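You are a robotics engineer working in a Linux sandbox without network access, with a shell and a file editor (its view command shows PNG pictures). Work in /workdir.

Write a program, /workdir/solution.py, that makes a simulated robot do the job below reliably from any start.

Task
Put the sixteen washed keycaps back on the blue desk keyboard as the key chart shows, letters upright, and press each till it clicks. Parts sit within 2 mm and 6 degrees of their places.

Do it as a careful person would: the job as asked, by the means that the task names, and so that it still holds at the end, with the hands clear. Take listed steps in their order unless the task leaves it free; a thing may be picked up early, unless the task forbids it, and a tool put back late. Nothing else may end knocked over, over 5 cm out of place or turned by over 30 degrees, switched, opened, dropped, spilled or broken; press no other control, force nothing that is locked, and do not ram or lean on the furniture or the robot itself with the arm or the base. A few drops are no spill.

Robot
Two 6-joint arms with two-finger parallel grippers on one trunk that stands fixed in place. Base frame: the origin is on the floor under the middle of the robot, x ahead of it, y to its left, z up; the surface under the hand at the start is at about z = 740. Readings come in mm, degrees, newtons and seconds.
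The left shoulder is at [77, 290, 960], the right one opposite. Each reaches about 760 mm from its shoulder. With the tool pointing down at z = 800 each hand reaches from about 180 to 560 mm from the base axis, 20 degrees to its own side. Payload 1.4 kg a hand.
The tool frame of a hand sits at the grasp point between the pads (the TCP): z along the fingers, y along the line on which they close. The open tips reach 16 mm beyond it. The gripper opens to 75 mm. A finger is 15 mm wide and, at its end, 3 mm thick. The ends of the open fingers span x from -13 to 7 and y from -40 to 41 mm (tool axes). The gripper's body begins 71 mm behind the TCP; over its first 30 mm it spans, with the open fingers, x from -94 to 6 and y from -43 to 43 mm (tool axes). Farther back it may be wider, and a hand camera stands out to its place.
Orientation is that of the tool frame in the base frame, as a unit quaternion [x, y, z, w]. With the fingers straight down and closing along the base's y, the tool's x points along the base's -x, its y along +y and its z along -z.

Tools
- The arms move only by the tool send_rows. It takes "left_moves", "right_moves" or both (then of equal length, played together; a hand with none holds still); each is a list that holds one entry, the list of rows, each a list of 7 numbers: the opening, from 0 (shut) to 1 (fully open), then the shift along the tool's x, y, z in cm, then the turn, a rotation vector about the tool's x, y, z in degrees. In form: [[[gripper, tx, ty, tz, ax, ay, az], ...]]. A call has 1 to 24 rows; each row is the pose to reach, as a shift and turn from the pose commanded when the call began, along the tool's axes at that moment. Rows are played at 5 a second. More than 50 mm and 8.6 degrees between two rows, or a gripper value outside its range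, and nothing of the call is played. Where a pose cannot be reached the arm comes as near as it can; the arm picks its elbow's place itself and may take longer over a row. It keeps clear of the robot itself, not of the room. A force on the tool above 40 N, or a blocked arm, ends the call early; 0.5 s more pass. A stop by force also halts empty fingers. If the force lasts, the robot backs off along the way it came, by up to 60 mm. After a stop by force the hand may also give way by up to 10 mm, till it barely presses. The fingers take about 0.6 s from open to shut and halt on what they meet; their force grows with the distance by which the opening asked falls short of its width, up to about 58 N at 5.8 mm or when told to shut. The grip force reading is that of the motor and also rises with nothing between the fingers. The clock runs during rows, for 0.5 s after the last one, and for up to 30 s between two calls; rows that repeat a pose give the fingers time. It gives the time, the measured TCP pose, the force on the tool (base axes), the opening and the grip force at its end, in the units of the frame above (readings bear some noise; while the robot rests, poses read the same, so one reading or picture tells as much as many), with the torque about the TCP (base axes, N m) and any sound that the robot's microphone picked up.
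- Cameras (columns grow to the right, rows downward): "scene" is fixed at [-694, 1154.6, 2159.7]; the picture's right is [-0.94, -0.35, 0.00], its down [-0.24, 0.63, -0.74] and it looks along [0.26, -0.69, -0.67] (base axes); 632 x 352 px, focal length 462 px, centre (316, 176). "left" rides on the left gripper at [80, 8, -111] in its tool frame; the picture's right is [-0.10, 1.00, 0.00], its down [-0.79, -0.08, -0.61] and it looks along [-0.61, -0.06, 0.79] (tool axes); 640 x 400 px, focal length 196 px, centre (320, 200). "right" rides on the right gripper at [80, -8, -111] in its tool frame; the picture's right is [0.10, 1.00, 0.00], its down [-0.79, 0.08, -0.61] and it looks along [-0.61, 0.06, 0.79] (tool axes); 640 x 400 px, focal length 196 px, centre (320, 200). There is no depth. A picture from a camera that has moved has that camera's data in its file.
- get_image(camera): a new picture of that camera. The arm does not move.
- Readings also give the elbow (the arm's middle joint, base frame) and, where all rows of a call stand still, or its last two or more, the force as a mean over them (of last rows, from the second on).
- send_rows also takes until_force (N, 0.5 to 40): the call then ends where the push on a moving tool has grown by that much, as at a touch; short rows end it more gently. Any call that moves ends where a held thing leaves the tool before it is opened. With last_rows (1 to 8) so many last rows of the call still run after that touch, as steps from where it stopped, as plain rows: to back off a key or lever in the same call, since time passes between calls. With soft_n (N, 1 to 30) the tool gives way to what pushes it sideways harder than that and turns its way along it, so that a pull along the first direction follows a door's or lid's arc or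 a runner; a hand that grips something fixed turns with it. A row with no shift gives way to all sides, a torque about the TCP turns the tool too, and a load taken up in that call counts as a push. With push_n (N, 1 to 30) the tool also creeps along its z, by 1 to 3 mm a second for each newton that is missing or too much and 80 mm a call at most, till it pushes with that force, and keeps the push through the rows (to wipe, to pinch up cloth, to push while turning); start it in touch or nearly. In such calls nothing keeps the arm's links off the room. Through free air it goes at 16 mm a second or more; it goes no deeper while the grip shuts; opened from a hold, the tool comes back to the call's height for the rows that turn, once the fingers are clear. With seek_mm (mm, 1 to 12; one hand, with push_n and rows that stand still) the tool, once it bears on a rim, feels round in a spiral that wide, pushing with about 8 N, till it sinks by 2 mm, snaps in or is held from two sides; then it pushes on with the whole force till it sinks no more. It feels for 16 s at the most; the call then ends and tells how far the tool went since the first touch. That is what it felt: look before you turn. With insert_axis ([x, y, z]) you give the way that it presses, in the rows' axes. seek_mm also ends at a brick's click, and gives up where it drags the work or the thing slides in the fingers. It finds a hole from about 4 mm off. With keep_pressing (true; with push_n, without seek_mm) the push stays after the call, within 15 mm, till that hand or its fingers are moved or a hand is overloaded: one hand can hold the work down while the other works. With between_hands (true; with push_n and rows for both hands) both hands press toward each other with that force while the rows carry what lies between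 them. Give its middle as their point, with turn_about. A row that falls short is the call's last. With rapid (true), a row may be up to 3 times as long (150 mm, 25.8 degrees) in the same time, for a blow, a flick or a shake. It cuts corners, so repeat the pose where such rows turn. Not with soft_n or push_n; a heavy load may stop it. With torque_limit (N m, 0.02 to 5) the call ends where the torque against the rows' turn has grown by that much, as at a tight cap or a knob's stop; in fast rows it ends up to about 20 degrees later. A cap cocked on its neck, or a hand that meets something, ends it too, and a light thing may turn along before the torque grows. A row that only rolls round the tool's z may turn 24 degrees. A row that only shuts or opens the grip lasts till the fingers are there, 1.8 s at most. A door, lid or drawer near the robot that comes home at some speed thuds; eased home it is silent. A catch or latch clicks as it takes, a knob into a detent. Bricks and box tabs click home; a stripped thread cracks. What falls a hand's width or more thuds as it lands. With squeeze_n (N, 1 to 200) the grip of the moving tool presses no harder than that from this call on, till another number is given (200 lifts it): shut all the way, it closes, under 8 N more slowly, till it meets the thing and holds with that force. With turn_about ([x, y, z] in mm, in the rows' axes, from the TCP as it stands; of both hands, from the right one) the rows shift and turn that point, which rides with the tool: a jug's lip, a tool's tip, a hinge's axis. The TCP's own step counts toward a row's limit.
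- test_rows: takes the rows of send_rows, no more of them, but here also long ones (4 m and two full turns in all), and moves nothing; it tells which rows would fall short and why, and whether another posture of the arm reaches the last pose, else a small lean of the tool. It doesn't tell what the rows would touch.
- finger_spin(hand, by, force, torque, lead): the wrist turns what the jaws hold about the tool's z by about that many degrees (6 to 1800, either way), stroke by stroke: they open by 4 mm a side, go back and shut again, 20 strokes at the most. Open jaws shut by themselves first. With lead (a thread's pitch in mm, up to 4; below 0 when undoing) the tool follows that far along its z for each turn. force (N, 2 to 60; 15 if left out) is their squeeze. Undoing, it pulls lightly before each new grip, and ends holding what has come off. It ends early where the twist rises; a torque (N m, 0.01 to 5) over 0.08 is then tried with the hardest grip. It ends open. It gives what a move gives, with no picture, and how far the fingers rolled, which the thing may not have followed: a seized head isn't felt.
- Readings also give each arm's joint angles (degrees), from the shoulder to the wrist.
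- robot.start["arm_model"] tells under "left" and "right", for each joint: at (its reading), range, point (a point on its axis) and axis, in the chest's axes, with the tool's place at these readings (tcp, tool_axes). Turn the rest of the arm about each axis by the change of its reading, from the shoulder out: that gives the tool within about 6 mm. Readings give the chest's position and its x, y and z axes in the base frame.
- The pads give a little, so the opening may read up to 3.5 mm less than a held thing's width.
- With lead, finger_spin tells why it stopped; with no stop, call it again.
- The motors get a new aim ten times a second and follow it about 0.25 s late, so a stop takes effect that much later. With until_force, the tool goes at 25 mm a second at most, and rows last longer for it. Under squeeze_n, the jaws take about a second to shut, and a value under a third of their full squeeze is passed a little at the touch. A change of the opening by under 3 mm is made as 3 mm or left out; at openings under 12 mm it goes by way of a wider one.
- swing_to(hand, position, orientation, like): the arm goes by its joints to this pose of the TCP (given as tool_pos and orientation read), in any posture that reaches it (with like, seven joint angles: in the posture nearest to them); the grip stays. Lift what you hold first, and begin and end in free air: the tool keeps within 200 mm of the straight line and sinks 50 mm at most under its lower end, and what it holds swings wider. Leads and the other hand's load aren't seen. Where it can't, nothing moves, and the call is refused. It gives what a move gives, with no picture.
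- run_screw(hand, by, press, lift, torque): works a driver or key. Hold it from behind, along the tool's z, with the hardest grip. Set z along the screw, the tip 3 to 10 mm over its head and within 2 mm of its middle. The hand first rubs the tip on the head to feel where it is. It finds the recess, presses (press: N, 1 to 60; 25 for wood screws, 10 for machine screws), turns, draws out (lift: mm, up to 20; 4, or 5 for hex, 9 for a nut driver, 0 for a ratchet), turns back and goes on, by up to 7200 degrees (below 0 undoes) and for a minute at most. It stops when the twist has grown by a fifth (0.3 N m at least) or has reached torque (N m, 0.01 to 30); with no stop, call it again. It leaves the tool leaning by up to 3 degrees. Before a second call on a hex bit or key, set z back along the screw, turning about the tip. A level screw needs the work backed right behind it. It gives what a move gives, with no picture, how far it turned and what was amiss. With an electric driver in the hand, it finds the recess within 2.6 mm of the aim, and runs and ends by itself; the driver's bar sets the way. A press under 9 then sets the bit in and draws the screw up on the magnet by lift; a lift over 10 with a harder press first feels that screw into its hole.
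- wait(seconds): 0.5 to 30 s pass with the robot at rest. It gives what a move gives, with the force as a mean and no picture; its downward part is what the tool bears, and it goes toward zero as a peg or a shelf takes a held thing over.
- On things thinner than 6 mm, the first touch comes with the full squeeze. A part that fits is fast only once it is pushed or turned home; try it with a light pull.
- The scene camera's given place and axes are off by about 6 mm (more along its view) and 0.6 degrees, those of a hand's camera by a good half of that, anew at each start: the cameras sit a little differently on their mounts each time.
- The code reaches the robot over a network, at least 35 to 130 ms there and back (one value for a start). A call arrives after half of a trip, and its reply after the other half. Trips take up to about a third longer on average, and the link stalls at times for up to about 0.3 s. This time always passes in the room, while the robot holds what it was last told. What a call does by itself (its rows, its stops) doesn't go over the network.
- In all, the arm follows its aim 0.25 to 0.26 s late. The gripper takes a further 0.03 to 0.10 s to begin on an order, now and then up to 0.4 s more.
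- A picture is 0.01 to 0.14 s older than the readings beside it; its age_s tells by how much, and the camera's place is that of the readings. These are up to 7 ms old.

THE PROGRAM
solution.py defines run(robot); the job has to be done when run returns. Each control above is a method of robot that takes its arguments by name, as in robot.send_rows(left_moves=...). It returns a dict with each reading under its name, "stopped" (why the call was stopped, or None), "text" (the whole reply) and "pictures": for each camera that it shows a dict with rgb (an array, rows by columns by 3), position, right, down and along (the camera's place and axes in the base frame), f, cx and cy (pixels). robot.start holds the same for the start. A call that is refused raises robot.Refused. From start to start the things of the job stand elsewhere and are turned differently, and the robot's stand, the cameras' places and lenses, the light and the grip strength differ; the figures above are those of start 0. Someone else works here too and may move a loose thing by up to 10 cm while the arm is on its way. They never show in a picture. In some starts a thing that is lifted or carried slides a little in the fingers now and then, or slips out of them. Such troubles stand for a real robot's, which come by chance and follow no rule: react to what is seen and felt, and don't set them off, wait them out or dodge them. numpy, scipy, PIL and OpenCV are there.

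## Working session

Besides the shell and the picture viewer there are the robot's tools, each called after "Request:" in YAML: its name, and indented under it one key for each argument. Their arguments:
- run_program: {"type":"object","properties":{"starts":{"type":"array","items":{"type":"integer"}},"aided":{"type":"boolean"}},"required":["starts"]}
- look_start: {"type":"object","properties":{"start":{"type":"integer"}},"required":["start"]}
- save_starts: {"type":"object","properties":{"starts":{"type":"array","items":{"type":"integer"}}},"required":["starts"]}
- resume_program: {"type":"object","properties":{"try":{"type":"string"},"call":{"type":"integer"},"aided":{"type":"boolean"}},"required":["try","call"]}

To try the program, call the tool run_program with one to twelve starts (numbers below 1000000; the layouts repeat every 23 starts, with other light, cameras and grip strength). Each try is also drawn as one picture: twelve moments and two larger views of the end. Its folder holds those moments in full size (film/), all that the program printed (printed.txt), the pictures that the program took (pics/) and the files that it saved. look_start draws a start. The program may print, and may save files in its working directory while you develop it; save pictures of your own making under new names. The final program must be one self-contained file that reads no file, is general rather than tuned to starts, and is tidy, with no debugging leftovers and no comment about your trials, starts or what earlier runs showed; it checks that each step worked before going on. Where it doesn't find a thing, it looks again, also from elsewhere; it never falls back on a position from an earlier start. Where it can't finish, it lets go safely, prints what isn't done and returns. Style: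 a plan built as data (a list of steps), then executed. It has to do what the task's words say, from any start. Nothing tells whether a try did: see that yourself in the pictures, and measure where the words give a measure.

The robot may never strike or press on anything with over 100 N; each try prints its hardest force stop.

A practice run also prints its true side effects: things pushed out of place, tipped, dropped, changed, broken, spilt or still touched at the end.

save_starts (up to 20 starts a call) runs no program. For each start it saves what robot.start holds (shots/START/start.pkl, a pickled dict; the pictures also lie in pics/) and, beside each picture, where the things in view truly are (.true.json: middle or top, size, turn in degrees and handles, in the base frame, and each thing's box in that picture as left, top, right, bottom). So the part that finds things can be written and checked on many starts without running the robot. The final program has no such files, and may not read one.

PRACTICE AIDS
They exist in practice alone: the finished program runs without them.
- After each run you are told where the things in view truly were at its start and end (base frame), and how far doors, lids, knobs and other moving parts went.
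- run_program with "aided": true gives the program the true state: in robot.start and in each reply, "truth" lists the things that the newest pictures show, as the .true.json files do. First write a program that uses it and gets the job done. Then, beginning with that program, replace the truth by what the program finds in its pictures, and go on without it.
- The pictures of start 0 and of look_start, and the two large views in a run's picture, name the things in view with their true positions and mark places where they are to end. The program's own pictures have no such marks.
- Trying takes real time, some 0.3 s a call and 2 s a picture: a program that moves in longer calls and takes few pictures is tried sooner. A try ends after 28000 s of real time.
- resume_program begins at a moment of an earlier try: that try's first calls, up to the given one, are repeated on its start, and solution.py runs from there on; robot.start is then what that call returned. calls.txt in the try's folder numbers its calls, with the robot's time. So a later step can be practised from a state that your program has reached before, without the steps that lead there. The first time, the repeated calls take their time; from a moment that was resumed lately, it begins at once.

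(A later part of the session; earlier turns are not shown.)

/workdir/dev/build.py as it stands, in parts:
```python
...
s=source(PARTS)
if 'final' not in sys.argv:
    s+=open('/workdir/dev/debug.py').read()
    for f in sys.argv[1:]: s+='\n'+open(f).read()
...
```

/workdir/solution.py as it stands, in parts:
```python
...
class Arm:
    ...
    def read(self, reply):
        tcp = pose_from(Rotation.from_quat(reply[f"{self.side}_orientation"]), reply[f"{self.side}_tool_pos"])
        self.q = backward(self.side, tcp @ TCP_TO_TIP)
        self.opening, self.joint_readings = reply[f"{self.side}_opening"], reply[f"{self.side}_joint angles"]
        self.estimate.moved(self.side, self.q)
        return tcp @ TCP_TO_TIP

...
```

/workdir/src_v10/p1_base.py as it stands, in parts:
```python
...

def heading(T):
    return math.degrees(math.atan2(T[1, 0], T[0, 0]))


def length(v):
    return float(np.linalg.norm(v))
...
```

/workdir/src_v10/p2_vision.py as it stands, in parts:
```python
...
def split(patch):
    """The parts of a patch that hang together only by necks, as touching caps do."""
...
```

```bash
cd /workdir && cat src/p2_vision.py
```

```text
# ---------------------------------------------------------------- pictures

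# A finger's end and a generous hull of the whole finger, in the tip's axes with y from its pad.
FINGER_END = np.array([(5, 0, 0), (5, 2.6, 0), (-6, 0, 0), (-6, 2.6, 0),
                       (5, 0, -20), (5, 6.3, -20), (-20, 0, -20), (-20, 6.3, -20)], float)
FINGER_HULL = np.r_[FINGER_END, box((5, -70), (0, 32), (-75,))]
GRIPPER_IN_PICTURE = np.array([(220, 272), (440, 255), (448, 345), (410, 400), (245, 400), (220, 350)])
CAP_FACES = ((4, 5, 6, 7), (0, 1, 5, 4), (1, 2, 6, 5), (2, 3, 7, 6), (3, 0, 4, 7), (3, 2, 1, 0))


def cover(corners, pixels, blur):
    """How much of each pixel the convex hull of the corners covers."""
    a = corners[cv2.convexHull(corners.astype(np.float32), returnPoints=False)[:, 0]]
    edges = np.roll(a, -1, 0) - a
    normals = np.c_[-edges[:, 1], edges[:, 0]] / np.maximum(np.linalg.norm(edges, axis=1), 1e-9)[:, None]
    return ndtr((pixels @ normals.T - (a * normals).sum(1)) / blur).prod(1)


def faces_eye(corners, face, eye):
    a, b, c = corners[list(face[:3])]
    return np.cross(b - a, c - b) @ (eye - a) > 0


class Picture:
    """A hand camera's picture with the posture, the opening and the load at which it was taken."""

    def __init__(self, data, side, q, opening, mount, load=None):
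        self.side, self.q, self.opening, self.mount, self.load = side, q, opening, mount, load
        self.f, self.centre = data["f"], np.array([data["cx"], data["cy"]]) - 0.5
        self.rgb = np.asarray(data["rgb"], np.float32)
        self.grey = cv2.cvtColor(self.rgb, cv2.COLOR_RGB2GRAY)
        red, cyan = self.rgb[..., 0], self.rgb[..., 1:].mean(2)
        table = (red < 0.7 * cyan) & (cyan > 25)
        table_red = np.median(red[table] / cyan[table]) if table.any() else 0.45
        self.table_level = float(np.median(cyan[table])) if table.any() else 70.0
        self.warmth = red - np.float32(table_red) * cyan  # nil on the table, in light or shade
        self.warm = (cv2.GaussianBlur(self.warmth, (0, 0), 0.8) > 0.17 * self.table_level).astype(np.uint8)

    def project(self, T, points):
        """The pixels of points given in a frame whose pose in the camera's frame is T."""
        p = apply(T, points)
        return p[..., :2] / np.maximum(p[..., 2:], 1.0) * self.f + self.centre

    def homography(self, T):
        """From x, y in the frame T to pixels."""
        K = np.array([[self.f, 0, self.centre[0]], [0, self.f, self.centre[1]], [0, 0, 1]])
        return K @ T[:3, [0, 1, 3]]

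    def on_plane(self, T, pixels):
        """Where pixels lie in the x, y plane of the frame T."""
        p = np.c_[pixels, np.ones(len(pixels))] @ np.linalg.inv(self.homography(T)).T
        return p[:, :2] / np.maximum(p[:, 2:], 1e-6)

    def rectify(self, image, T, half, scale):
        """The x, y plane of the frame T as seen from above, to `half` from its origin."""
        w, h = (2 * round(extent * scale) + 1 for extent in half)
        grid = np.array([[1, 0, (1 - w) / 2], [0, -1, (h - 1) / 2], [0, 0, scale]])
        return cv2.warpPerspective(image, self.homography(T) @ grid, (w, h),
                                   flags=cv2.INTER_CUBIC | cv2.WARP_INVERSE_MAP)

    def sharpness(self, T):
        """Pixels a millimetre at the origin of T, in the direction in which there are fewest."""
        p = self.project(T, [(0, 0, 0), (1, 0, 0), (0, 1, 0)])
        return np.linalg.svd(p[1:] - p[0], compute_uv=False)[1] if T[2, 3] > 20 else 0.0

    def shows(self, T, mask, sharpness):
        """Whether the origin of T lies within the mask and is at least this sharp."""
        u, v = self.project(T, (0, 0, 0)).round().astype(int)
        return 0 <= u < mask.shape[1] and 0 <= v < mask.shape[0] and mask[v, u] and self.sharpness(T) >= sharpness

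    def finger(self, shape, sign, mount=None):
        points = (shape + (0, self.opening / 2, 0)) * (1, sign, 1)
        return self.project(inverse(self.mount if mount is None else mount), points)

    def outline(self, T, corners):
        """A mask of the convex hull of these corners."""
        mask = np.zeros(self.grey.shape, np.uint8)
        if apply(T, corners)[:, 2].max() > 20:
            hull = cv2.convexHull(np.clip(self.project(T, corners) * 8, -1e6, 1e6).round().astype(np.int32))
            cv2.fillConvexPoly(mask, hull, 1, shift=3)
        return mask

    def open_view(self, margin=2):
        """A mask of the pixels that the hand and its load do not hide."""
        hand = np.zeros(self.grey.shape, np.uint8)
        if self.load:
            hand = grow(self.outline(inverse(self.mount) @ self.load.pose, cap_corners(self.load.key, 2)), 4)
        cv2.fillConvexPoly(hand, GRIPPER_IN_PICTURE, 1)
        for shape, sign in itertools.product((FINGER_END, FINGER_HULL[4:]), (1, -1)):
            cv2.fillConvexPoly(hand, cv2.convexHull(self.finger(shape, sign).round().astype(np.int32)), 1)
        hand[[0, -1], :] = hand[:, [0, -1]] = 1
        return 1 - grow(hand, margin)


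def grow(mask, pixels):
    return cv2.dilate(mask, cv2.getStructuringElement(cv2.MORPH_ELLIPSE, (2 * pixels + 1,) * 2))


def pixels_of(mask):
    v, u = np.nonzero(mask)
    return np.c_[u, v]


def patches(mask):
    """A mask for each connected part of this mask that is neither a speck nor huge."""
    count, labels, stats, _ = cv2.connectedComponentsWithStats(mask.astype(np.uint8))
    return [(labels == i).astype(np.uint8) for i in range(1, count) if 12 < stats[i, cv2.CC_STAT_AREA] < 9000]


def split(patch):
    """The parts of a patch that hang together only by necks, as touching caps do."""
    depth = cv2.distanceTransform(patch, cv2.DIST_L2, 5)
    for share in np.arange(0.2, 0.9, 0.08):
        cores = patches(depth > share * depth.max())
        if len(cores) > 1:
            nearest = np.argmin([cv2.distanceTransform(1 - core, cv2.DIST_L2, 5) for core in cores], 0)
            return [patch & (nearest == i) for i in range(len(cores))]
    return []


def fit_mount(pictures):
    """The camera's pose at the tip, from the fingers' outlines against the table, or None."""
    around = box(range(-12, 13), range(-8, 15), (0,))[:, :2].astype(int)

    def colourfulness(picture):
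        """An image that is nil on the grey fingers."""
        red, cyan = picture.rgb[..., 0], picture.rgb[..., 1:].mean(2)
        return cyan - red * np.median(cyan[330:390, 290:350]) / np.median(red[330:390, 290:350])

    def window(picture, sign, mount):
        pixels = around + picture.finger(FINGER_END, sign, mount)[:2].mean(0).round().astype(int)
        values = images[picture][pixels[:, 1], pixels[:, 0]]
        return picture, sign, pixels, values / max(np.percentile(values, 70), 5.0)

    def rough_misfit(picture, sign, pixels, values, mount):
        return np.abs(values - 1 + cover(picture.finger(FINGER_END, sign, mount), pixels, 1.4)).clip(0, 1).sum()

    def misfit(picture, sign, pixels, values, mount, blur):
        finger = cover(picture.finger(FINGER_END, sign, mount), pixels, blur)
        layers = np.c_[finger, (1 - finger)[:, None] * np.c_[np.ones(len(pixels)), pixels - pixels.mean(0)]]
        return (values - layers @ np.linalg.lstsq(layers, values, rcond=None)[0]) / 0.05

    images = {picture: colourfulness(picture) for picture in pictures}
    fingers = list(itertools.product(pictures, (1, -1)))
    mounts = [shift(*x) @ pictures[0].mount for x in box(range(-12, 13, 2), range(-10, 11, 2), (0,))]
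    mount = min(mounts, key=lambda mount: sum(rough_misfit(*window(*finger, mount), mount) for finger in fingers))
    for blur, worst in ((2.5, math.inf), (1.4, 0.3), (1.4, 0.25)):
        windows = [window(*finger, mount) for finger in fingers]
        x, _ = robust_fit(lambda x: np.concatenate([misfit(*w, shift(*x) @ mount, blur) for w in windows]), [5] * 3)
        mount = shift(*x) @ mount
        fingers = [w[:2] for w in windows if np.log1p((misfit(*w, mount, 1.4) / 2) ** 2).mean() < worst]
        places = [sign * picture.opening / 2 for picture, sign in fingers]
        if len(places) < 4 or np.ptp(places) < 55:
            return None
    return mount


# ---------------------------------------------------------------- seeing the keyboard

KEYS_MAP = np.dstack(np.meshgrid(*(np.linspace(-half, half, 2 * half * SHEET_SCALE + 1) for half in KEYS_HALF))) * (1, -1)


def keyboard_guesses(picture, camera, missing):
    """Poses at which a rough drawing of the keyboard matches the picture, best first."""
    scale, half = 0.25, (480, 480)
    drawing = np.zeros((141, 329), np.float32)
    drawing[16:125, 15:314] = 0.15
    for key in KEYS.values():
        if key.name not in missing:
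            u, v = round(164 + key.x), round(70 - key.y)
            drawing[v - 8:v + 9, u - int(key.half) + 1:u + int(key.half)] = 0.4 if key.colour == "grey" else 1.0
    drawing = cv2.resize(cv2.GaussianBlur(drawing, (0, 0), 4), None, fx=scale, fy=scale, interpolation=cv2.INTER_AREA)
    warmth = cv2.GaussianBlur(picture.warmth * picture.open_view(), (0, 0), 1.5) / picture.table_level
    found = []
    for yaw in range(0, 360, 4):
        frame = level(400, 0, KEY_TOPS, yaw)
        view = picture.rectify(warmth, inverse(camera) @ frame, half, scale)
        noise = np.float32(np.indices(view.shape).sum(0) % 2 * 0.1)  # keeps blank regions from matching
        _, score, _, (u, v) = cv2.minMaxLoc(cv2.matchTemplate(view + noise, drawing, cv2.TM_CCOEFF_NORMED))
        x, y = (np.array([u, v]) + (np.array(drawing.shape) - view.shape)[::-1] / 2) / scale
        found.append((score, frame @ shift(x, -y)))
    guesses = []
    for score, T in sorted(found, key=lambda f: -f[0]):
        if score > 0.45 and all(length(between(T, other)) > 25 for other in guesses):
            guesses.append(T)
    return guesses[:4]


def detail(image):
    """An image at the sheet's scale without its slow changes of light, and without its rim."""
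    return (image - cv2.GaussianBlur(image, (0, 0), 1.5 * SHEET_SCALE, borderType=cv2.BORDER_REPLICATE))[2:-2, 2:-2]


def find_legend(picture, top, key, reach):
    """How well the key's legend matches within `reach` of the middle of the frame `top`, and where."""
    half = np.array(key.legend.shape[::-1]) // 2 / SHEET_SCALE + reach
    view = picture.rectify(picture.grey, top, half, SHEET_SCALE)
    legend = -key.legend if key.colour == "cream" else key.legend
    in_shade = detail(np.log(np.maximum(view, 0) + 8)), detail(legend)
    scores = max((cv2.matchTemplate(*pair, cv2.TM_CCOEFF_NORMED) for pair in ((view, legend), in_shade)), key=np.max)
    _, best, _, (u, v) = cv2.minMaxLoc(scores)
    if not (0 < u < scores.shape[1] - 1 and 0 < v < scores.shape[0] - 1):
        return 0.0, np.zeros(2)

    def peak(a, b, c):
        return (a - c) / min(2 * (a - 2 * b + c), -1e-6)

    x = u + peak(*scores[v, u - 1:u + 2]) - (scores.shape[1] - 1) / 2
    y = v + peak(*scores[v - 1:v + 2, u]) - (scores.shape[0] - 1) / 2
    return best, np.array([x, -y]) / SHEET_SCALE


def legend_turn(picture, top, key):
    """By how much the key's legend is turned in the frame `top`, or None if it does not show well."""
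    turns = np.arange(-15, 16, 3)
    scores = np.array([find_legend(picture, top @ turn("z", angle), key, 2)[0] for angle in turns])
    near = np.abs(turns - turns[scores.argmax()]) <= 6
    a, b, _ = np.polyfit(turns[near], scores[near], 2)
    return -b / (2 * a) if scores.max() > 0.72 and scores[near].min() > 0 and abs(b) < -30 * a else None


def locate_keyboard(picture, T, missing, reach):
    """Match the keys' legends near the keyboard's pose T in the camera's frame.

    Gives the keys' middles and their pixels, or None.
    """
    visible = picture.open_view(8)
    for reach, slack in ((reach, 0.25 * reach), (3.5, 0.8), (2.0, 0.5)):
        points, found, tried = [], [], 0
        for key in KEYS.values():
            top = T @ shift(key.x, key.y)
            if is_bar(key) or key.name in missing or not picture.shows(top, visible, 0.55):
                continue
            score, offset = find_legend(picture, top, key, reach)
            tried += 1
            if score > 0.7:
                points.append((key.x, key.y, 0))
                found.append((key.x + offset[0], key.y + offset[1], 0))
        if len(points) < 3:
            return None
        points, found = np.array(points), np.array(found)
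        model = cv2.estimateAffine2D if len(points) > 7 else cv2.estimateAffinePartial2D
        agree = model(points[:, :2].copy(), found[:, :2].copy(), ransacReprojThreshold=slack)[1].ravel() > 0
        if agree.sum() < max(3, 0.3 * len(points)):
            return None
        points, pixels = points[agree], picture.project(T, found[agree])
        x, _ = robust_fit(lambda x: (picture.project(T @ nudge(x), points) - pixels).ravel() / 0.25, [20] * 3 + [3] * 3)
        T = T @ nudge(x)
    good = np.linalg.norm(picture.project(T, points) - pixels, axis=1) < 0.6
    return (points[good], pixels[good]) if good.sum() >= max(3, 0.65 * tried) else None


def keyboard_misfit(picture, T, missing):
    """The squared difference between the keys, at pose T in the camera's frame, and a drawing of them.

    Gives two maps of the keys at the sheet's scale: that difference, and how well each place shows.
    """
    eye, view = inverse(T)[:3, 3], picture.rectify(picture.rgb[..., 1], T, KEYS_HALF, SHEET_SCALE)
    labels, ink = np.zeros(view.shape, np.uint8), np.zeros_like(view)
    for key in sorted(KEYS.values(), key=lambda key: -length(eye[:2] - (key.x, key.y))):
        if key.name in missing:
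            continue
        corners = cap_corners(key) + (key.x, key.y, -CAP_HEIGHT)
        on_tops = eye + (corners - eye) * eye[2] / (eye[2] - corners[:, 2:])
        uv = np.rint((on_tops[:, :2] * (1, -1) + KEYS_HALF) * SHEET_SCALE).astype(np.int32)
        for label, face in enumerate(CAP_FACES, {"cream": 1, "grey": 7, "orange": 13}[key.colour]):
            if faces_eye(corners, face, eye):
                cv2.fillConvexPoly(labels, uv[list(face)], label)
        if not is_bar(key):
            (h, w), (u, v) = key.legend.shape, np.rint(uv[4:].mean(0)).astype(int)
            ink[v - h // 2:v + h // 2 + 1, u - w // 2:u + w // 2 + 1] = key.legend
    seen = picture.rectify(picture.open_view(6), T, KEYS_HALF, SHEET_SCALE) > 0
    seen &= (np.linalg.norm(KEYS_MAP - eye[:2], axis=2) < 0.8 * eye[2]) & (np.abs(KEYS_MAP[..., 1]) < 44)
    drawing = np.zeros_like(view)
    for label in np.unique(labels[seen & (ink < 0.1)]):
        drawing[labels == label] = np.median(view[seen & (ink < 0.1) & (labels == label)])

    def blur(image, mm):
        return cv2.GaussianBlur(np.float32(image * seen), (0, 0), mm * SHEET_SCALE)

    cream = max(drawing.max(), 1.0)
    drawing = blur(drawing + ink * (np.where(labels < 7, 0.2, 1.0) * cream - drawing), 0.7)
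    light = (blur(view, 12) + 1) / (blur(drawing, 12) + 1)
    return blur((blur(view / light - drawing, 0.8) / cream) ** 2, 5), blur(1, 5)


def worst_patch(misfits, key):
    """Where the keyboard's misfits show something of this cap's size: x, y and its turn, or None."""
    misfit, seen = np.sum(misfits, 0)
    misfit = np.sqrt(misfit / (seen + 0.3))
    if misfit.max() < 0.15:
        return None
    place = KEYS_MAP[np.unravel_index(misfit.argmax(), misfit.shape)]
    for _ in range(3):
        points = KEYS_MAP[(misfit > 0.65 * misfit.max()) & (np.linalg.norm(KEYS_MAP - place, axis=2) < key.half + 12)]
        place = points.mean(0)
    along = np.linalg.eigh(np.cov(points.T))[1][:, 1]
    return *place, math.degrees(math.atan2(along[1], along[0])) * (key.half > 10)


# ---------------------------------------------------------------- seeing the caps

def face_layers(picture, T, corners, pixels, inside=False):
    """What share of each pixel the faces of a cap's shape have, as seen from without or from within."""
    eye, uv = inverse(T)[:3, 3], picture.project(T, corners)
    faces = np.zeros((len(pixels), len(CAP_FACES)))
    for i, face in enumerate(CAP_FACES):
        if faces_eye(corners, face, eye) != inside:
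            faces[:, i] = cover(uv[list(face)], pixels, 0.9)
    return faces * (cover(uv[:4] if inside else uv, pixels, 0.9) / np.maximum(faces.sum(1), 1e-9))[:, None]


def cap_layers(picture, key, T, pixels, legend):
    """What share of each pixel the faces of a cap, its print and the background have."""
    faces, ink = face_layers(picture, T, cap_corners(key, 0.1), pixels), np.zeros(len(pixels))
    background, eye_height = 1 - faces.sum(1), inverse(T)[2, 3]
    if eye_height < 0:
        hollow = face_layers(picture, T, cap_corners(key, -CAP_WALL), pixels, inside=True)
        faces += hollow
        faces[:, -1] -= hollow.sum(1)
    elif eye_height > CAP_HEIGHT and not is_bar(key):
        x, y = picture.on_plane(T @ shift(z=CAP_HEIGHT), pixels).T
        if legend:
            h, w = key.legend.shape
            ink = map_coordinates(key.legend, [(h - 1) / 2 - y * SHEET_SCALE, (w - 1) / 2 + x * SHEET_SCALE], order=1)
        else:
            ink = ndtr(key.half - 5.5 - np.abs(x)) * ndtr(3.5 - np.abs(y))
    return np.c_[faces, ink, background]


def fit_cap(picture, key, T, mask, freedom, legend=True, rounds=8):
    """Fit a cap's shape to the masked pixels, from its pose T in the camera's frame: cost and pose.

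    Each row of `freedom` is a shift and turn in the cap's axes by which it may well differ from T.
    """
    pixels = pixels_of(mask)
    if len(pixels) < 20:
        return math.inf, T
    values = picture.warmth[pixels[:, 1], pixels[:, 0]].astype(float)
    brightest = max(np.percentile(values, 90), 10.0)
    values /= brightest
    usual = np.array([1, 0.6, 0.6, 0.6, 0.6, 0.6, 0, 0])
    trust = np.diag([0.5, 2, 2, 2, 2, 2, 0.1, 300])
    noise = math.hypot(0.06, 2.5 / brightest)
    spread = np.linalg.norm(freedom, axis=1)
    ways = np.asarray(freedom) / spread[:, None]

    def residuals(x):
        layers = cap_layers(picture, key, T @ nudge(x @ ways), pixels, legend)
        shades = np.linalg.solve(layers.T @ layers + trust, layers.T @ values + trust @ usual)
        return (values - layers @ shades) / noise

    x, cost = robust_fit(residuals, spread, rounds)
    return cost, T @ nudge(x @ ways)


def read_cap(picture, T, keys):
    """Which of these keys an upright cap is and how it is turned: (score, key, pose), best first."""
    readings = []
    for key in keys:
        for yaw in range(0, 360, 90 if key.half < 10 else 180):
            pose = T @ turn("z", yaw)
            readings.append((find_legend(picture, pose @ shift(z=CAP_HEIGHT), key, 1.3)[0], key, pose))
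    return sorted(readings, key=lambda r: -r[0])


def hollowness(picture, key, T):
    """By what share the middle of a cap's base is darker than its rim."""
    def warmth(inset):
        corners = cap_corners(key, -inset)[:4]
        ring = np.linspace(corners, np.roll(corners, 1, 0), 8).reshape(-1, 3)
        return map_coordinates(picture.warmth, picture.project(T, ring).T[::-1], order=1)

    return 1 - np.median(warmth(4.5)) / max(np.percentile(warmth(0.8), 35), 1.0)
```

```bash
cd /workdir && ls runs/045_start31/pics | grep png | wc -l; tail -5 runs/045_start31/printed.txt | cut -c1-200; python3 - <<'E'
import glob,cv2,numpy as np
fs=sorted(glob.glob('runs/045_start31/pics/*left.png'),key=lambda f:int(f.split('/')[-1].split('_')[0]))
print(len(fs))
pick=[fs[0],fs[len(fs)//3],fs[len(fs)//2],fs[-1]]
print(pick)
ims=[cv2.imread(f) for f in pick]
cv2.imwrite('v/a.png',np.vstack([np.hstack(ims[:2]),np.hstack(ims[2:])]))
E
```

```text
448
CRASH
357
['runs/045_start31/pics/000_left.png', 'runs/045_start31/pics/581_left.png', 'runs/045_start31/pics/845_left.png', 'runs/045_start31/pics/1571_left.png']
```

View /workdir/v/a.png

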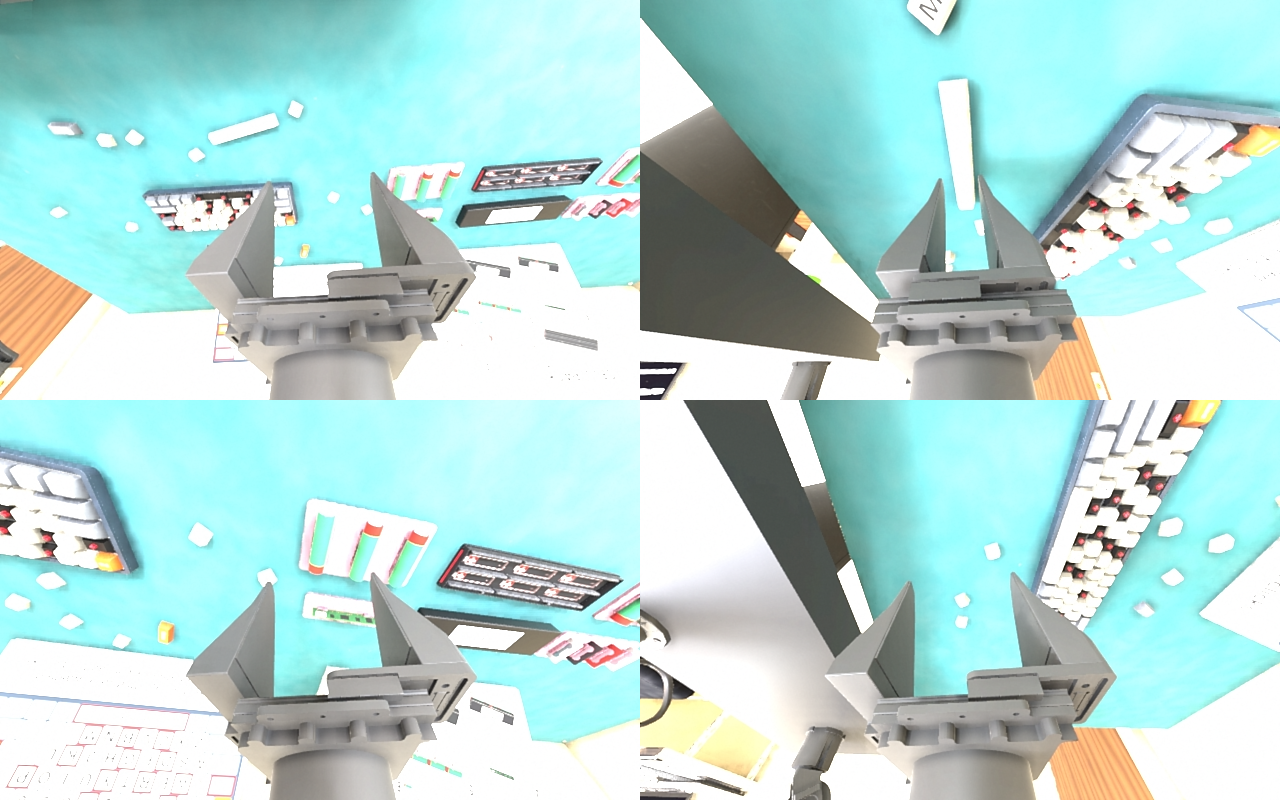

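```bash
cd /workdir && ls src && cat src/p3_*.py
```

```text
p1_base.py
p2_vision.py
p3_scene.py
p4_arm.py
p5_plan.py
p6_job.py

# ---------------------------------------------------------------- what the pictures have shown

WORK_AREA = ((140, 740), (-500, 500))
MAP_FRAME, MAP_HALF, MAP_SCALE = shift(440, 0, TABLE), (400, 600), 0.2
BOARD_BOX = box((-BOARD_HALF[0], BOARD_HALF[0]), (-BOARD_HALF[1], BOARD_HALF[1]), (TABLE - KEY_TOPS, -8))
KEYS_BOX = box((-141, 141), (-46, 46), (0,))
SIDE_TILT = 90 + math.degrees(math.atan2(CAP_TAPER, CAP_HEIGHT))
RESTS = (np.eye(4), turn("x", 180), turn("x", SIDE_TILT), turn("y", SIDE_TILT))  # on its base, top, side or end

Blob = namedtuple("Blob", "place size mask")


def on_table(key, T):
    """The same pose, raised or lowered till the cap touches the table."""
    return shift(z=TABLE - apply(T, cap_corners(key))[:, 2].min()) @ T


def middle(T):
    """The middle of a cap with this pose."""
    return apply(T, (0, 0, CAP_HEIGHT / 2))


def tilt(T):
    return math.degrees(math.acos(max(-1.0, min(1.0, T[2, 2]))))


def upright(T):
    return tilt(T) < 30


class Scene:
    """The keyboard, the caps that lie on the table, bare table, and spots where something unread lies."""

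    def __init__(self):
        self.estimate = Estimate()
        self.has_keyboard = False
        self.seated = set()
        self.on_stem = set()  # caps that were last seen on their stems, clicked or not
        self.doubted = set()  # caps that had clicked, till one of them was heard to pop loose
        self.lying = set()
        self.unread = []
        self.shoved = np.zeros(2)  # how far the hands have pushed the keyboard
        self.bare = np.zeros([2 * round(half * MAP_SCALE) + 1 for half in MAP_HALF[::-1]], bool)

    def pose(self, name):
        return self.estimate.pose(name)

    def place(self, name):
        """Where the cap is, or was last."""
        return middle(self.pose(name))[:2]

    def solid(self, name):
        """A box round the keyboard or a cap: the pose of its middle and its half sizes."""
        if name == "keyboard":
            return self.pose(name) @ shift(z=(TABLE - KEY_TOPS) / 2), np.array([*BOARD_HALF, (KEY_TOPS - TABLE) / 2])
        return self.pose(name) @ shift(z=CAP_HEIGHT / 2), np.array([KEYS[name].half, 9, CAP_HEIGHT / 2])

    def standing(self):
        """The caps that surely stand upright on the table; a blank one that has fallen may only seem to."""
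        return {name for name in self.lying if upright(self.pose(name))
                and not (is_bar(KEYS[name]) and name in self.estimate.fallen)}

    def astray(self):
        """The caps that were seen once, but are neither on their stems nor known to stand upright."""
        accounted = self.seated | self.on_stem | self.standing()
        return [name for name in WASHED if name in self.estimate.placed and name not in accounted]

    def slot(self, key):
        """The cap's pose when it is home."""
        return self.pose("keyboard") @ shift(key.x, key.y, -CAP_HEIGHT)

    def note_pop(self, place):
        """A cap has popped loose while a tip was at this place."""
        near = {name for name in self.seated
                if box_distance([place], self.slot(KEYS[name]), (KEYS[name].half, 9, 60)) < 22} or set(self.seated)
        self.doubted |= near
        self.seated -= near
        self.on_stem -= near
        for name in near:
            self.estimate.put(name, self.slot(KEYS[name]))

    def note_click(self, name):
        """This cap has clicked; if it is the one that had popped loose, the others are still home."""
        self.seated.add(name)
        if name in self.doubted:
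            self.seated |= self.doubted
            self.doubted = set()

    def camera(self, picture):
        return self.estimate.tip(picture.side, picture.q) @ picture.mount

    def in_camera(self, picture, T):
        return inverse(self.camera(picture)) @ T

    def is_bare(self, points):
        """Whether the table under each point has been seen bare."""
        x, y = (np.asarray(points)[..., :2] - MAP_FRAME[:2, 3]).T * MAP_SCALE
        rows, columns = self.bare.shape
        return self.bare[np.clip(np.rint(rows // 2 - y), 0, rows - 1).astype(int),
                         np.clip(np.rint(columns // 2 + x), 0, columns - 1).astype(int)]

    def see_keyboard(self, picture, search=True):
        """Fix the keyboard from its legends; with `search`, wherever in the picture it may be."""
        missing = set(WASHED) - self.seated

        def guesses():
            if self.has_keyboard:
                yield self.pose("keyboard"), False
            if search:
                yield from ((T, True) for T in keyboard_guesses(picture, self.camera(picture), missing))

        for T, anew in guesses():
            match = locate_keyboard(picture, self.in_camera(picture, T), missing, 12 if anew else 8)
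            if match and (not anew or len(match[0]) >= 10) and self.estimate.see(picture, "keyboard", T, *match, 0.3):
                self.has_keyboard = True
                return True
        return False

    def see_stems(self, picture):
        """Note which caps show on their stems, in a picture in which the keyboard has been fixed."""
        visible = picture.open_view(10)
        for key in (KEYS[name] for name in WASHED if name not in self.lying):
            top = self.in_camera(picture, self.slot(key) @ shift(z=CAP_HEIGHT))
            if not picture.shows(top, visible, 0.8):
                continue
            if is_bar(key):
                bar, row = (picture.rectify(picture.grey, top @ shift(y=y), (30, 4), 1) for y in (0, KEY_PITCH))
                score = np.percentile(bar, 25) / max(np.percentile(row, 85), 1.0)
            else:
                score = find_legend(picture, top, key, 3)[0]
            if score > 0.72:
                self.on_stem.add(key.name)
            elif score < 0.5:
                self.on_stem.discard(key.name)

    def table_view(self, picture):
        """A mask of the pixels that neither the hand nor the keyboard hides."""
        board = picture.outline(self.in_camera(picture, self.pose("keyboard")), np.r_[BOARD_BOX, KEYS_BOX])
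        return picture.open_view() & 1 - grow(board, 2)

    def map_table(self, picture):
        """Note where the picture shows the table bare, and where it shows something on it."""
        frame = self.in_camera(picture, MAP_FRAME)
        view, warm = self.table_view(picture), grow(picture.warm, 1)
        y, x = np.indices(self.bare.shape) / MAP_SCALE
        near = np.hypot(x - MAP_HALF[0] - inverse(frame)[0, 3], MAP_HALF[1] - y - inverse(frame)[1, 3])
        seen = (picture.rectify(view, frame, MAP_HALF, MAP_SCALE) > 0) & (near < 1.3 * inverse(frame)[2, 3])
        self.bare[seen] = picture.rectify(warm, frame, MAP_HALF, MAP_SCALE)[seen] == 0

    def blob(self, picture, patch, view):
        """A patch that is not of the table's colour as a blob, or None if it cannot be a cap."""
        plane = self.in_camera(picture, shift(z=TABLE + CAP_HEIGHT / 2))
        place, sides, _ = cv2.minAreaRect(picture.on_plane(plane, pixels_of(patch)).astype(np.float32))
        if 9 < min(sides) < 70 and max(sides) < 190 and all(a < p < b for p, (a, b) in zip(place, WORK_AREA)):
            return Blob(np.array(place), max(sides), grow(patch, 4) & view & 1 - grow(picture.warm & view & 1 - patch, 1))
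        return None

    def fit_resting(self, picture, key, T, mask, legend=True, rounds=8):
        """Fit a cap that keeps the same face on the table: cost and pose, both poses in the camera."""
        up = self.camera(picture)[2, :3] @ T[:3, :3]
        freedom = [(3, 0, 0, 0, 0, 0), (0, 3, 0, 0, 0, 0), (0, 0, 3, 0, 0, 0), (0, 0, 0, *(20 * up))]
        return fit_cap(picture, key, T, mask, freedom, legend and up[2] > 0.9, rounds)

    def fit_blob(self, picture, blob, key, rest, turns):
        """Fit the cap, tilted as `rest` and turned by about one of `turns`, to the blob."""
        def start(yaw):
            T = on_table(key, turn("z", yaw) @ rest)
            return self.in_camera(picture, shift(*(blob.place - middle(T)[:2])) @ T)

        starts = [self.fit_resting(picture, key, start(yaw), blob.mask, False, 0) for yaw in turns]
        return self.fit_resting(picture, key, min(starts, key=lambda fit: fit[0])[1], blob.mask, False)

    def read_blob(self, picture, blob):
        """The upright cap that this blob is and its pose in the camera, or None."""
        fits = []
        for half in {KEYS[name].half for name in WASHED}:
            keys = [KEYS[name] for name in WASHED if KEYS[name].half == half]
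            if -4 < blob.size - 2 * half < 16:
                turns = range(0, 90, 15) if half < 10 else range(0, 180, 10 if half < 30 else 4)
                fits.append((*self.fit_blob(picture, blob, keys[0], np.eye(4), turns), keys))
        for cost, T, keys in sorted(fits, key=lambda f: f[0]):
            if cost > 0.5:
                break
            if is_bar(keys[0]):
                return keys[0], T
            (best, key, T), (second, _, _) = read_cap(picture, T, keys)[:2]
            if best > 0.75 and 1 - second > 1.5 * (1 - best):
                return key, T
        return None

    def read_fallen(self, picture, blob):
        """The stray cap that this blob is if it lies on its top or a side, and its pose in the camera, or None."""
        def distance(name):
            return length(self.place(name) - blob.place)

        if picture.load or any(distance(name) < 15 for name in self.standing()):
            return None
        strays = [name for name in self.astray() if distance(name) < (30 if name in self.lying else 220)]
        for key in {KEYS[name].half: KEYS[name] for name in sorted(strays, key=distance, reverse=True)}.values():
            if -6 < blob.size - 2 * key.half < 16:
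                turns = range(0, 360, 15 if key.half < 30 else 5)
                standing, on_top, *on_side = (self.fit_blob(picture, blob, key, rest, turns) for rest in RESTS)
                if on_top[0] < 0.55 and hollowness(picture, key, on_top[1]) > (-0.2 if is_bar(key) else 0.08):
                    return key, on_top[1]
                cost, T = min(on_side, key=first)
                if cost < min(0.5, 0.85 * standing[0], 0.85 * on_top[0]):
                    return key, T
        return None

    def see_cap(self, picture, key, T, mask):
        """Fix a cap on the table, given its rough pose in the camera."""
        cost, T = self.fit_resting(picture, key, T, mask)
        if cost > 0.6:
            return False
        seen = self.camera(picture) @ T
        if key.name in self.lying and (is_bar(key) or not upright(seen)):
            alike = [turn("z", yaw) for yaw in range(0, 360, 90 if key.half < 10 else 180)]
            same = min(alike, key=lambda U: length(between(self.pose(key.name), seen @ U)[3:]))
            T, seen = T @ same, seen @ same
        points = cap_corners(key)[:4] * 0.4 + (0, 0, CAP_HEIGHT / 2)
        if not self.estimate.see(picture, key.name, on_table(key, seen), points, picture.project(T, points), 0.5):
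            return False
        self.lying = {name for name in self.lying if length(self.place(name) - self.place(key.name)) > 9} | {key.name}
        return True

    def see_blob(self, picture, blob):
        """Read a blob and fix the cap that it is; give its name, or None."""
        reading = self.read_blob(picture, blob)
        if reading is None or is_bar(reading[0]):
            reading = self.read_fallen(picture, blob) or reading
        if reading and reading[0].name not in self.seated and self.see_cap(picture, *reading, blob.mask):
            return reading[0].name
        return None

    def see_table(self, picture):
        """Read the caps that show well enough, and note the other blobs; give the names that were read."""
        self.map_table(picture)
        view, read = self.table_view(picture), set()
        waiting = patches(picture.warm & view)
        while waiting:
            patch = waiting.pop()
            blob = self.blob(picture, patch, view)
            if blob is None:
                continue
            legible = picture.sharpness(self.in_camera(picture, shift(*blob.place, TABLE + CAP_HEIGHT))) > 0.72
            if legible and (name := self.see_blob(picture, blob)):
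                read.add(name)
            elif legible and (parts := split(patch)):
                waiting += parts
            elif all(length(blob.place - spot) > 20 for spot in self.unread):
                self.unread.append(blob.place)
        around = box((-5, 0, 5), (-5, 0, 5), (0,))[:, :2]
        self.lying = {name for name in self.lying if not self.is_bare(self.place(name) + around).all()}
        self.unread = [spot for spot in self.unread if not self.is_bare(spot + around).all()
                       and all(length(spot - self.place(name)) > 20 for name in self.lying)]
        self.on_stem -= read
        return read

    def track_cap(self, picture, key):
        """Fix a cap that should still be within a few millimetres of its known place."""
        T = self.in_camera(picture, self.pose(key.name))
        view, warm = self.table_view(picture), picture.warm
        near = picture.outline(T, cap_corners(key, 4))
        _, labels = cv2.connectedComponents(warm & view)
        counts = np.bincount(labels[(near & warm & view) > 0], minlength=1)
        mask = (labels == counts.argmax()).astype(np.uint8) & warm
        mask = grow(mask, 4) & grow(near, 6) & view & (1 - grow(warm - mask, 1))
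        return counts.max() > 40 and self.see_cap(picture, key, T, mask)
```

```bash
cd /workdir && sed -n '/^class Planner/,$p' src/p5_*.py
```

```text
class Planner:
    """Rates poses of the hands for reach and clearance, and picks the next move of a cap."""

    def __init__(self, scene):
        self.scene = scene
        self.blind = set()  # sides whose cameras show too little to guide the hand

    def reach_cost(self, side, T):
        if side in self.blind:
            return math.inf
        q = self.scene.estimate.joints(side, T)
        across = -SIDES[side] * T[1, 3]
        cost = (shortfall(joint_room(q), 5, 15) + 4 * shortfall(q[2] - STRAIGHT_ELBOW, 20, 58)
                + shortfall(260 - across, 0, 160) + shortfall(wrist_room(T, q), 25, 50))
        return cost + 6 * shortfall(trunk_room(side, q), 1, 20) if cost < math.inf else cost

    def pose_cost(self, side, T, opening, name=None, on_keyboard=False):
        """How awkward it is to come down to this pose; the cap `name` is no obstacle."""
        cost = self.reach_cost(side, T)
        if cost == math.inf:
            return cost
        cost = max(cost, self.reach_cost(side, shift(z=CAP_HEIGHT + 4 if on_keyboard else HOVER) @ T))
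        points = apply(T, hand_points(opening))
        body = points[-len(HAND_BODY):]
        cost += shortfall(body[:, 2].min() - TABLE, 8, 30) + shortfall(points[:, 2].min() - TABLE, 1, 2)
        if not self.scene.has_keyboard or cost == math.inf:
            return cost
        board = self.scene.solid("keyboard")
        cost += shortfall(box_distance(body, *board), 3, 20)
        if on_keyboard:
            return cost
        cost += 2 * shortfall(box_distance(points, *board), -2, 8)
        for other in self.scene.lying - {name}:
            if length(self.scene.place(other) - T[:2, 3]) < 220:
                cost += 2 * shortfall(box_distance(points, *self.scene.solid(other)), -4, 6)
        low = points[(points[:, 2] < TABLE + 45) & (np.linalg.norm(points[:, :2] - T[:2, 3], axis=1) > 25)]
        return cost + 0.1 * np.count_nonzero(~self.scene.is_bare(low))

    def pick_cost(self, key, T, grasp):
        return self.pose_cost(grasp.side, pick_pose(T, grasp), pick_opening(grasp), key.name)

    def is_free(self, key, spot, margin=22):
        """Whether there is bare table all round the spot, away from the keyboard and the other caps."""
        room = key.half + margin
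        ring = box(np.linspace(-room, room, 7), np.linspace(-room, room, 7), (0,))[:, :2]
        ring = ring[np.linalg.norm(ring, axis=1) <= room + 1]
        return (box_distance([(*spot, TABLE)], *self.scene.solid("keyboard")) > room + 10
                and self.scene.is_bare(spot + ring).all()
                and all(length(spot - self.scene.place(other)) > room + KEYS[other].half
                        for other in self.scene.lying - {key.name}))

    def is_way_free(self, name, way):
        """Whether the keyboard or a cap can slide this way without meeting anything."""
        T, half = self.scene.solid(name)
        points = apply(T, box(np.linspace(-1, 1, 15), np.linspace(-1, 1, 5), (-1, 1)) * half)
        swept = np.concatenate([points + (*way * share, 0) for share in np.linspace(0.25, 1, 6)])
        ahead = swept[(np.abs(apply(inverse(T), swept)) > half + 16).any(1)]
        others = [self.scene.solid(other) for other in {"keyboard", *self.scene.lying} - {name}]
        return (self.scene.is_bare(ahead).sum() >= 0.8 * len(ahead)
                and all(box_distance(swept, *other) > min(6, box_distance(points, *other) - 1) for other in others))

    def free_spots(self, key, *places):
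        """Free spots with what it costs to go by them between these places, cheapest first."""
        spots = [spot for spot in box(range(240, 580, 30), range(-360, 361, 30), (0,))[:, :2] if self.is_free(key, spot)]
        return sorted(((remoteness(spot) + sum(length(spot - place) for place in places) / 400, spot)
                       for spot in spots), key=first)

    def best_spot(self, key, spots, rest, needs, limit=math.inf):
        """The cheapest way to stand the cap as `rest` on a spot, so that it suits the grasps `needs`."""
        best = math.inf, None
        for way, spot in spots:
            for yaw in range(0, 360, 30) if way < limit else ():
                cost, goal = way, level(*spot, 0, yaw) @ rest
                for grasp in needs:
                    cost += self.pick_cost(key, goal, grasp) if cost < limit else 0
                if cost < limit:
                    best, limit = (cost, goal), cost
        return best

    def push_cost(self, side, T):
        """How awkward it is to push down at this pose of the tip: the pose commanded must clear the trunk too."""
        cost = self.pose_cost(side, T, 18, on_keyboard=True)
        if cost < math.inf:
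            room = trunk_room(side, pushing(side, self.scene.estimate.joints(side, T), (0, 0, -17)))
            cost += np.interp(room, (-15, 0, 12), (6, 2, 0))
        return cost

    def stem_cost(self, key, side, held):
        """The cost of bringing a cap so held to its stem, and the pose held: a blank cap fits both ways round."""
        pitch = -math.degrees(math.asin(held[0, 2]))
        if abs(held[1, 0]) > 0.7 and not (-30 < pitch < -16 or pitch > 16):  # the fingers would rest on the next row
            return math.inf, held
        options = [(0.0, held), (0.3 if is_bar(key) else math.inf, held @ turn("z", 180))]
        return min(((cost + self.push_cost(side, self.scene.slot(key) @ inverse(pose)), pose)
                    for cost, pose in cheapest(options, 2)), key=first)

    def endings(self, key, T, grasp):
        """What a grasp can achieve, and at what cost: the stem for an upright cap, else a tumble."""
        if upright(T):
            return [(2 * grasp_cost(grasp) + self.stem_cost(key, grasp.side, inverse(grasp.hold))[0], None)]
        return list(tumbles(key, T, grasp))

    def rate_endings(self, key, T, failed):
        """The cost of each grasp's endings, wherever on the table the cap may lie."""
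        return [(cost + doubt(grasp, failed), grasp) for grasp in grasps(key, T) for cost, _ in self.endings(key, T, grasp)]

    def direct(self, key, T, failed, spots):
        """The cheapest move that takes the cap straight to an ending."""
        moves = [(self.pick_cost(key, T, grasp) + doubt(grasp, failed) + cost, grasp, goal)
                 for grasp in grasps(key, T) for cost, goal in self.endings(key, T, grasp)]
        best = NO_MOVE
        for cost, grasp, goal in cheapest(moves, 6):
            if goal is not None:
                more, goal = self.best_spot(key, spots, goal, [grasp], best.cost - cost)
                cost += more
            if cost < best.cost:
                best = Move(cost, "insert" if goal is None else "carry", grasp, goal)
        return best

    def relay(self, key, T, failed, spots, best):
        """A move to a free spot from which an ending can be reached, if that is cheaper than `best`."""
        picks = [(self.pick_cost(key, T, grasp) + doubt(grasp, failed) + grasp_cost(grasp) / 2, grasp)
                 for grasp in (*grasps(key, T, DEEP_GRIP_HEIGHT), *(rough_grasps(key, T) if best.cost > 5 else ()))]
        ends = self.rate_endings(key, T, failed)
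        for (pick, now), (end, later) in itertools.product(cheapest(picks, 4), cheapest(ends, 4)):
            cost = pick + end + 2
            more, goal = self.best_spot(key, spots, resting(key, T), [later, now._replace(skew=0)], best.cost - cost)
            if cost + more < best.cost:
                best = Move(cost + more, "carry", now, goal)
        return best

    def drag(self, key, T, failed):
        """The cheapest move that draws the cap over the table to where it can be gripped."""
        options = []
        for way in ways(20, (30, 50, 70)):
            if self.is_way_free(key.name, way):
                goal = shift(*way) @ T
                grip = min(self.pick_cost(key, goal, grasp) + grasp_cost(grasp) for grasp in grasps(key, goal))
                options.append((min(grip, 8 + min(length(goal[:2, 3] - p[:2]) for p in SHOULDER.values()) / 50), way, goal))
        moves = [(4 + grip + self.pick_cost(key, T, hook) + self.pick_cost(key, goal, hook) + grasp_cost(hook) / 2
                  + doubt(hook, failed), "drag", hook, goal)
                 for grip, way, goal in cheapest(options, 20)
                 for hook in hooks(T, self.scene.solid(key.name), way / length(way))]
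        return Move(*min(moves + [NO_MOVE], key=first))

    def grip_on_keys(self, key, failed, action, height=GRIP_HEIGHT, yaw=0):
        """The cheapest way to grip a cap that lies on the keyboard at this key's place."""
        options = (grasp._replace(hold=turn("z", yaw) @ grasp.hold) for grasp in grasps(key, np.eye(4), height))
        return Move(*min(((self.endings(key, np.eye(4), grasp)[0][0] + doubt(grasp, failed), action, grasp, None)
                          for grasp in options), key=first))

    def shoves(self):
        """Moves that push the keyboard a little aside by the middle of one of its walls."""
        T = self.scene.pose("keyboard")
        for angle, distance in itertools.product(range(0, 360, 90), (16, 26, 36)):
            ahead = (T @ turn("z", angle))[:2, 0]
            if length(self.scene.shoved + distance * ahead) < MOST_SHOVED and self.is_way_free("keyboard", distance * ahead):
                goal = shift(*distance * ahead) @ T
                moves = [Move(self.pose_cost(hook.side, T @ hook.hold, 0) + self.reach_cost(hook.side, goal @ hook.hold)
                              + 3 * ramp_cost(T @ hook.hold, ahead) + grasp_cost(hook) / 2, "shove", hook, goal)
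                         for hook in hooks(T, self.scene.solid("keyboard"), ahead)]
                yield from cheapest(moves, 1)

    def or_make_room(self, plan, *arguments):
        """The move that this method plans, unless that gets much cheaper with the keyboard pushed a little aside."""
        best = plan(self, *arguments)
        for move in self.shoves() if best.cost > 8 else ():
            cost = move.cost + 3 + length(between(self.scene.pose("keyboard"), move.goal)) / 30
            if cost < best.cost:
                trial = copy.deepcopy(self)
                trial.scene.estimate.put("keyboard", move.goal)
                best = min(best, move._replace(cost=cost + plan(trial, *arguments).cost), key=first)
        return best

    def on_keys(self, *arguments):
        return self.or_make_room(Planner.grip_on_keys, *arguments)

    def salvage(self, key, x, y, yaw, failed):
        """A stand-in for the key at the place on the keyboard where its cap has fallen, and a move to grip it there.

        The tries take turns between a cap that sticks out and one that has sunk into an empty slot.
        """
        for slot in (KEYS[name] for name in WASHED if name not in self.scene.seated):
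            room = slot.half - key.half
            if len(failed) % 2 and room >= 0 and abs(x - slot.x) < slot.half and abs(y - slot.y) < 8:
                key = key._replace(x=np.clip(x, slot.x - room, slot.x + room), y=slot.y)
                return key, self.on_keys(key, failed, "salvage")
        key = key._replace(x=x, y=y)
        return key, self.on_keys(key, failed, "salvage", CAP_HEIGHT + (2, 0, 0, 1)[len(failed) % 4], yaw)

    def grip_on_table(self, key, failed):
        """The cheapest move that begins with a grip on a cap that lies on the table."""
        T = self.scene.pose(key.name)
        spots = self.free_spots(key, T[:2, 3], self.scene.slot(key)[:2, 3])
        return self.relay(key, T, failed, spots, self.direct(key, T, failed, spots))

    def next_move(self, key, failed):
        """The best next move of a cap that lies on the table, given the grasps that have failed."""
        T = self.scene.pose(key.name)
        best = self.or_make_room(Planner.grip_on_table, key, failed)
        ending = min(self.rate_endings(key, T, failed), key=first, default=NO_MOVE)[0]
        if best.cost > ending + 10:
            drag = self.drag(key, T, failed)
            return min(best, drag._replace(cost=drag.cost + ending), key=first)
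        return best

    def viewpoints(self, spot, height):
        """Sides and poses from which a hand's camera looks down on the spot, best first."""
        views = []
        for side, swing, back in itertools.product(SIDES, (0, -45, 45, -90, 90), range(0, 200, 30)):
            out = np.asarray(spot, float) - SHOULDER[side][:2]
            yaw = math.degrees(math.atan2(out[1], out[0])) + swing
            T = level(*(spot - back * out / length(out)), height, yaw) @ shift(28) @ DOWN
            cost = self.pose_cost(side, T, FULL_OPENING, on_keyboard=True) + back / 40 + abs(swing) / 90
            views.append((cost, side, swing, T))
        best = {}
        for cost, side, swing, T in sorted(views, key=first):
            if cost < BARRED:
                best.setdefault((side, swing), (cost, side, T))
        return list(best.values())
```

```bash
cd /workdir && python3 - <<'E'
p='src/p1_base.py'; s=open(p).read()
old='''def heading(T):
    return math.degrees(math.atan2(T[1, 0], T[0, 0]))


'''
assert s.count(old)==1; open(p,'w').write(s.replace(old,''))
p='dev/debug.py'; s=open(p).read(); open(p,'w').write('\n\n'+old+s)
p='src/p5_plan.py'; s=open(p).read(); print(s.count('trial')); open(p,'w').write(s.replace('trial','imagined'))
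E
python3 dev/build.py final && diff final_v10.py solution.py
```

```text
3
2137 lines
173,176d172
< def heading(T):
<     return math.degrees(math.atan2(T[1, 0], T[0, 0]))
< 
< 
1570,1572c1566,1568
<                 trial = copy.deepcopy(self)
<                 trial.scene.estimate.put("keyboard", move.goal)
<                 best = min(best, move._replace(cost=cost + plan(trial, *arguments).cost), key=first)
---
>                 imagined = copy.deepcopy(self)
>                 imagined.scene.estimate.put("keyboard", move.goal)
>                 best = min(best, move._replace(cost=cost + plan(imagined, *arguments).cost), key=first)
```

Request:
run_program:
  starts: [54]

```text
start 54: the program ran to its end; ended at 4259 s after 2491 calls; force stops 1, the hardest at 40 N; side effects: none; picture: runs/075_start54/film.png
truly, at the start (base frame, mm): blue desk keyboard middle [480.0, 46.0, 753.0], turned -91.0 degrees; three keycap middle [577.0, 75.0, 745.0], turned -160.0 degrees; seven keycap middle [477.0, 278.0, 745.0], turned -124.0 degrees; back keycap middle [293.0, -148.0, 745.0], turned -97.0 degrees; tab keycap middle [623.0, -58.0, 745.0], turned 148.0 degrees; letter w keycap middle [357.0, 37.0, 745.0], turned 22.0 degrees; letter r keycap middle [520.0, 352.0, 745.0], turned -149.0 degrees; letter y keycap middle [657.0, 56.0, 745.0], turned 123.0 degrees; letter p keycap middle [520.0, -198.0, 745.0], turned -116.0 degrees; letter d keycap middle [629.0, 4.0, 745.0], turned -34.0 degrees; letter g keycap middle [317.0, -50.0, 745.0], turned -147.0 degrees; letter k keycap middle [460.0, -320.0, 745.0], turned 102.0 degrees; enter keycap middle [656.0, 193.0, 745.0], turned -17.0 degrees; letter c keycap middle [693.0, 113.0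, 745.0], turned -122.0 degrees; letter b keycap middle [318.0, -98.0, 745.0], turned -103.0 degrees; letter m keycap middle [297.0, 225.0, 745.0], turned 59.0 degrees
truly, at the end (base frame, mm): blue desk keyboard middle [465.0, 45.0, 753.0], turned -92.0 degrees; three keycap middle [506.0, 120.0, 761.0], turned -92.0 degrees; seven keycap middle [477.0, 278.0, 745.0], turned -124.0 degrees; back keycap middle [500.0, -80.0, 761.0], turned -92.0 degrees; tab keycap middle [489.0, 173.0, 761.0], turned -92.0 degrees; letter w keycap middle [487.0, 130.0, 761.0], turned -92.0 degrees; letter r keycap middle [520.0, 352.0, 745.0], turned -149.0 degrees; letter y keycap middle [663.0, 105.0, 745.0], turned 75.0 degrees; letter p keycap middle [482.0, -22.0, 761.0], turned -92.0 degrees; letter d keycap middle [467.0, 107.0, 761.0], turned -92.0 degrees; letter g keycap middle [466.0, 69.0, 761.0], turned -93.0 degrees; letter k keycap middle [464.0, 12.0, 761.0], turned -92.0 degrees; enter keycap middle [656.0, 193.0, 745.0], turned -17.0 degrees; letter c keycap middle [693.0, 113.0, 745.0], turned -122.0 degrees; letter b keycap middle [447.0, 60.0, 761.0], turned -93.0 degrees; letter m keycap middle [446.0, 22.0, 761.0], turned -94.0 degrees
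In the step measure_fingers: the left camera is overexposed, so that hand is not used.
Not done: the Enter cap; it is not to be seen.
Not done: the R cap; it is not to be seen.
Not done: the Y cap; it is not to be seen.
Not done: the C cap; it is not to be seen.
Not done: the 7 cap; it is not to be seen.
11 of 16 caps have clicked home.
```

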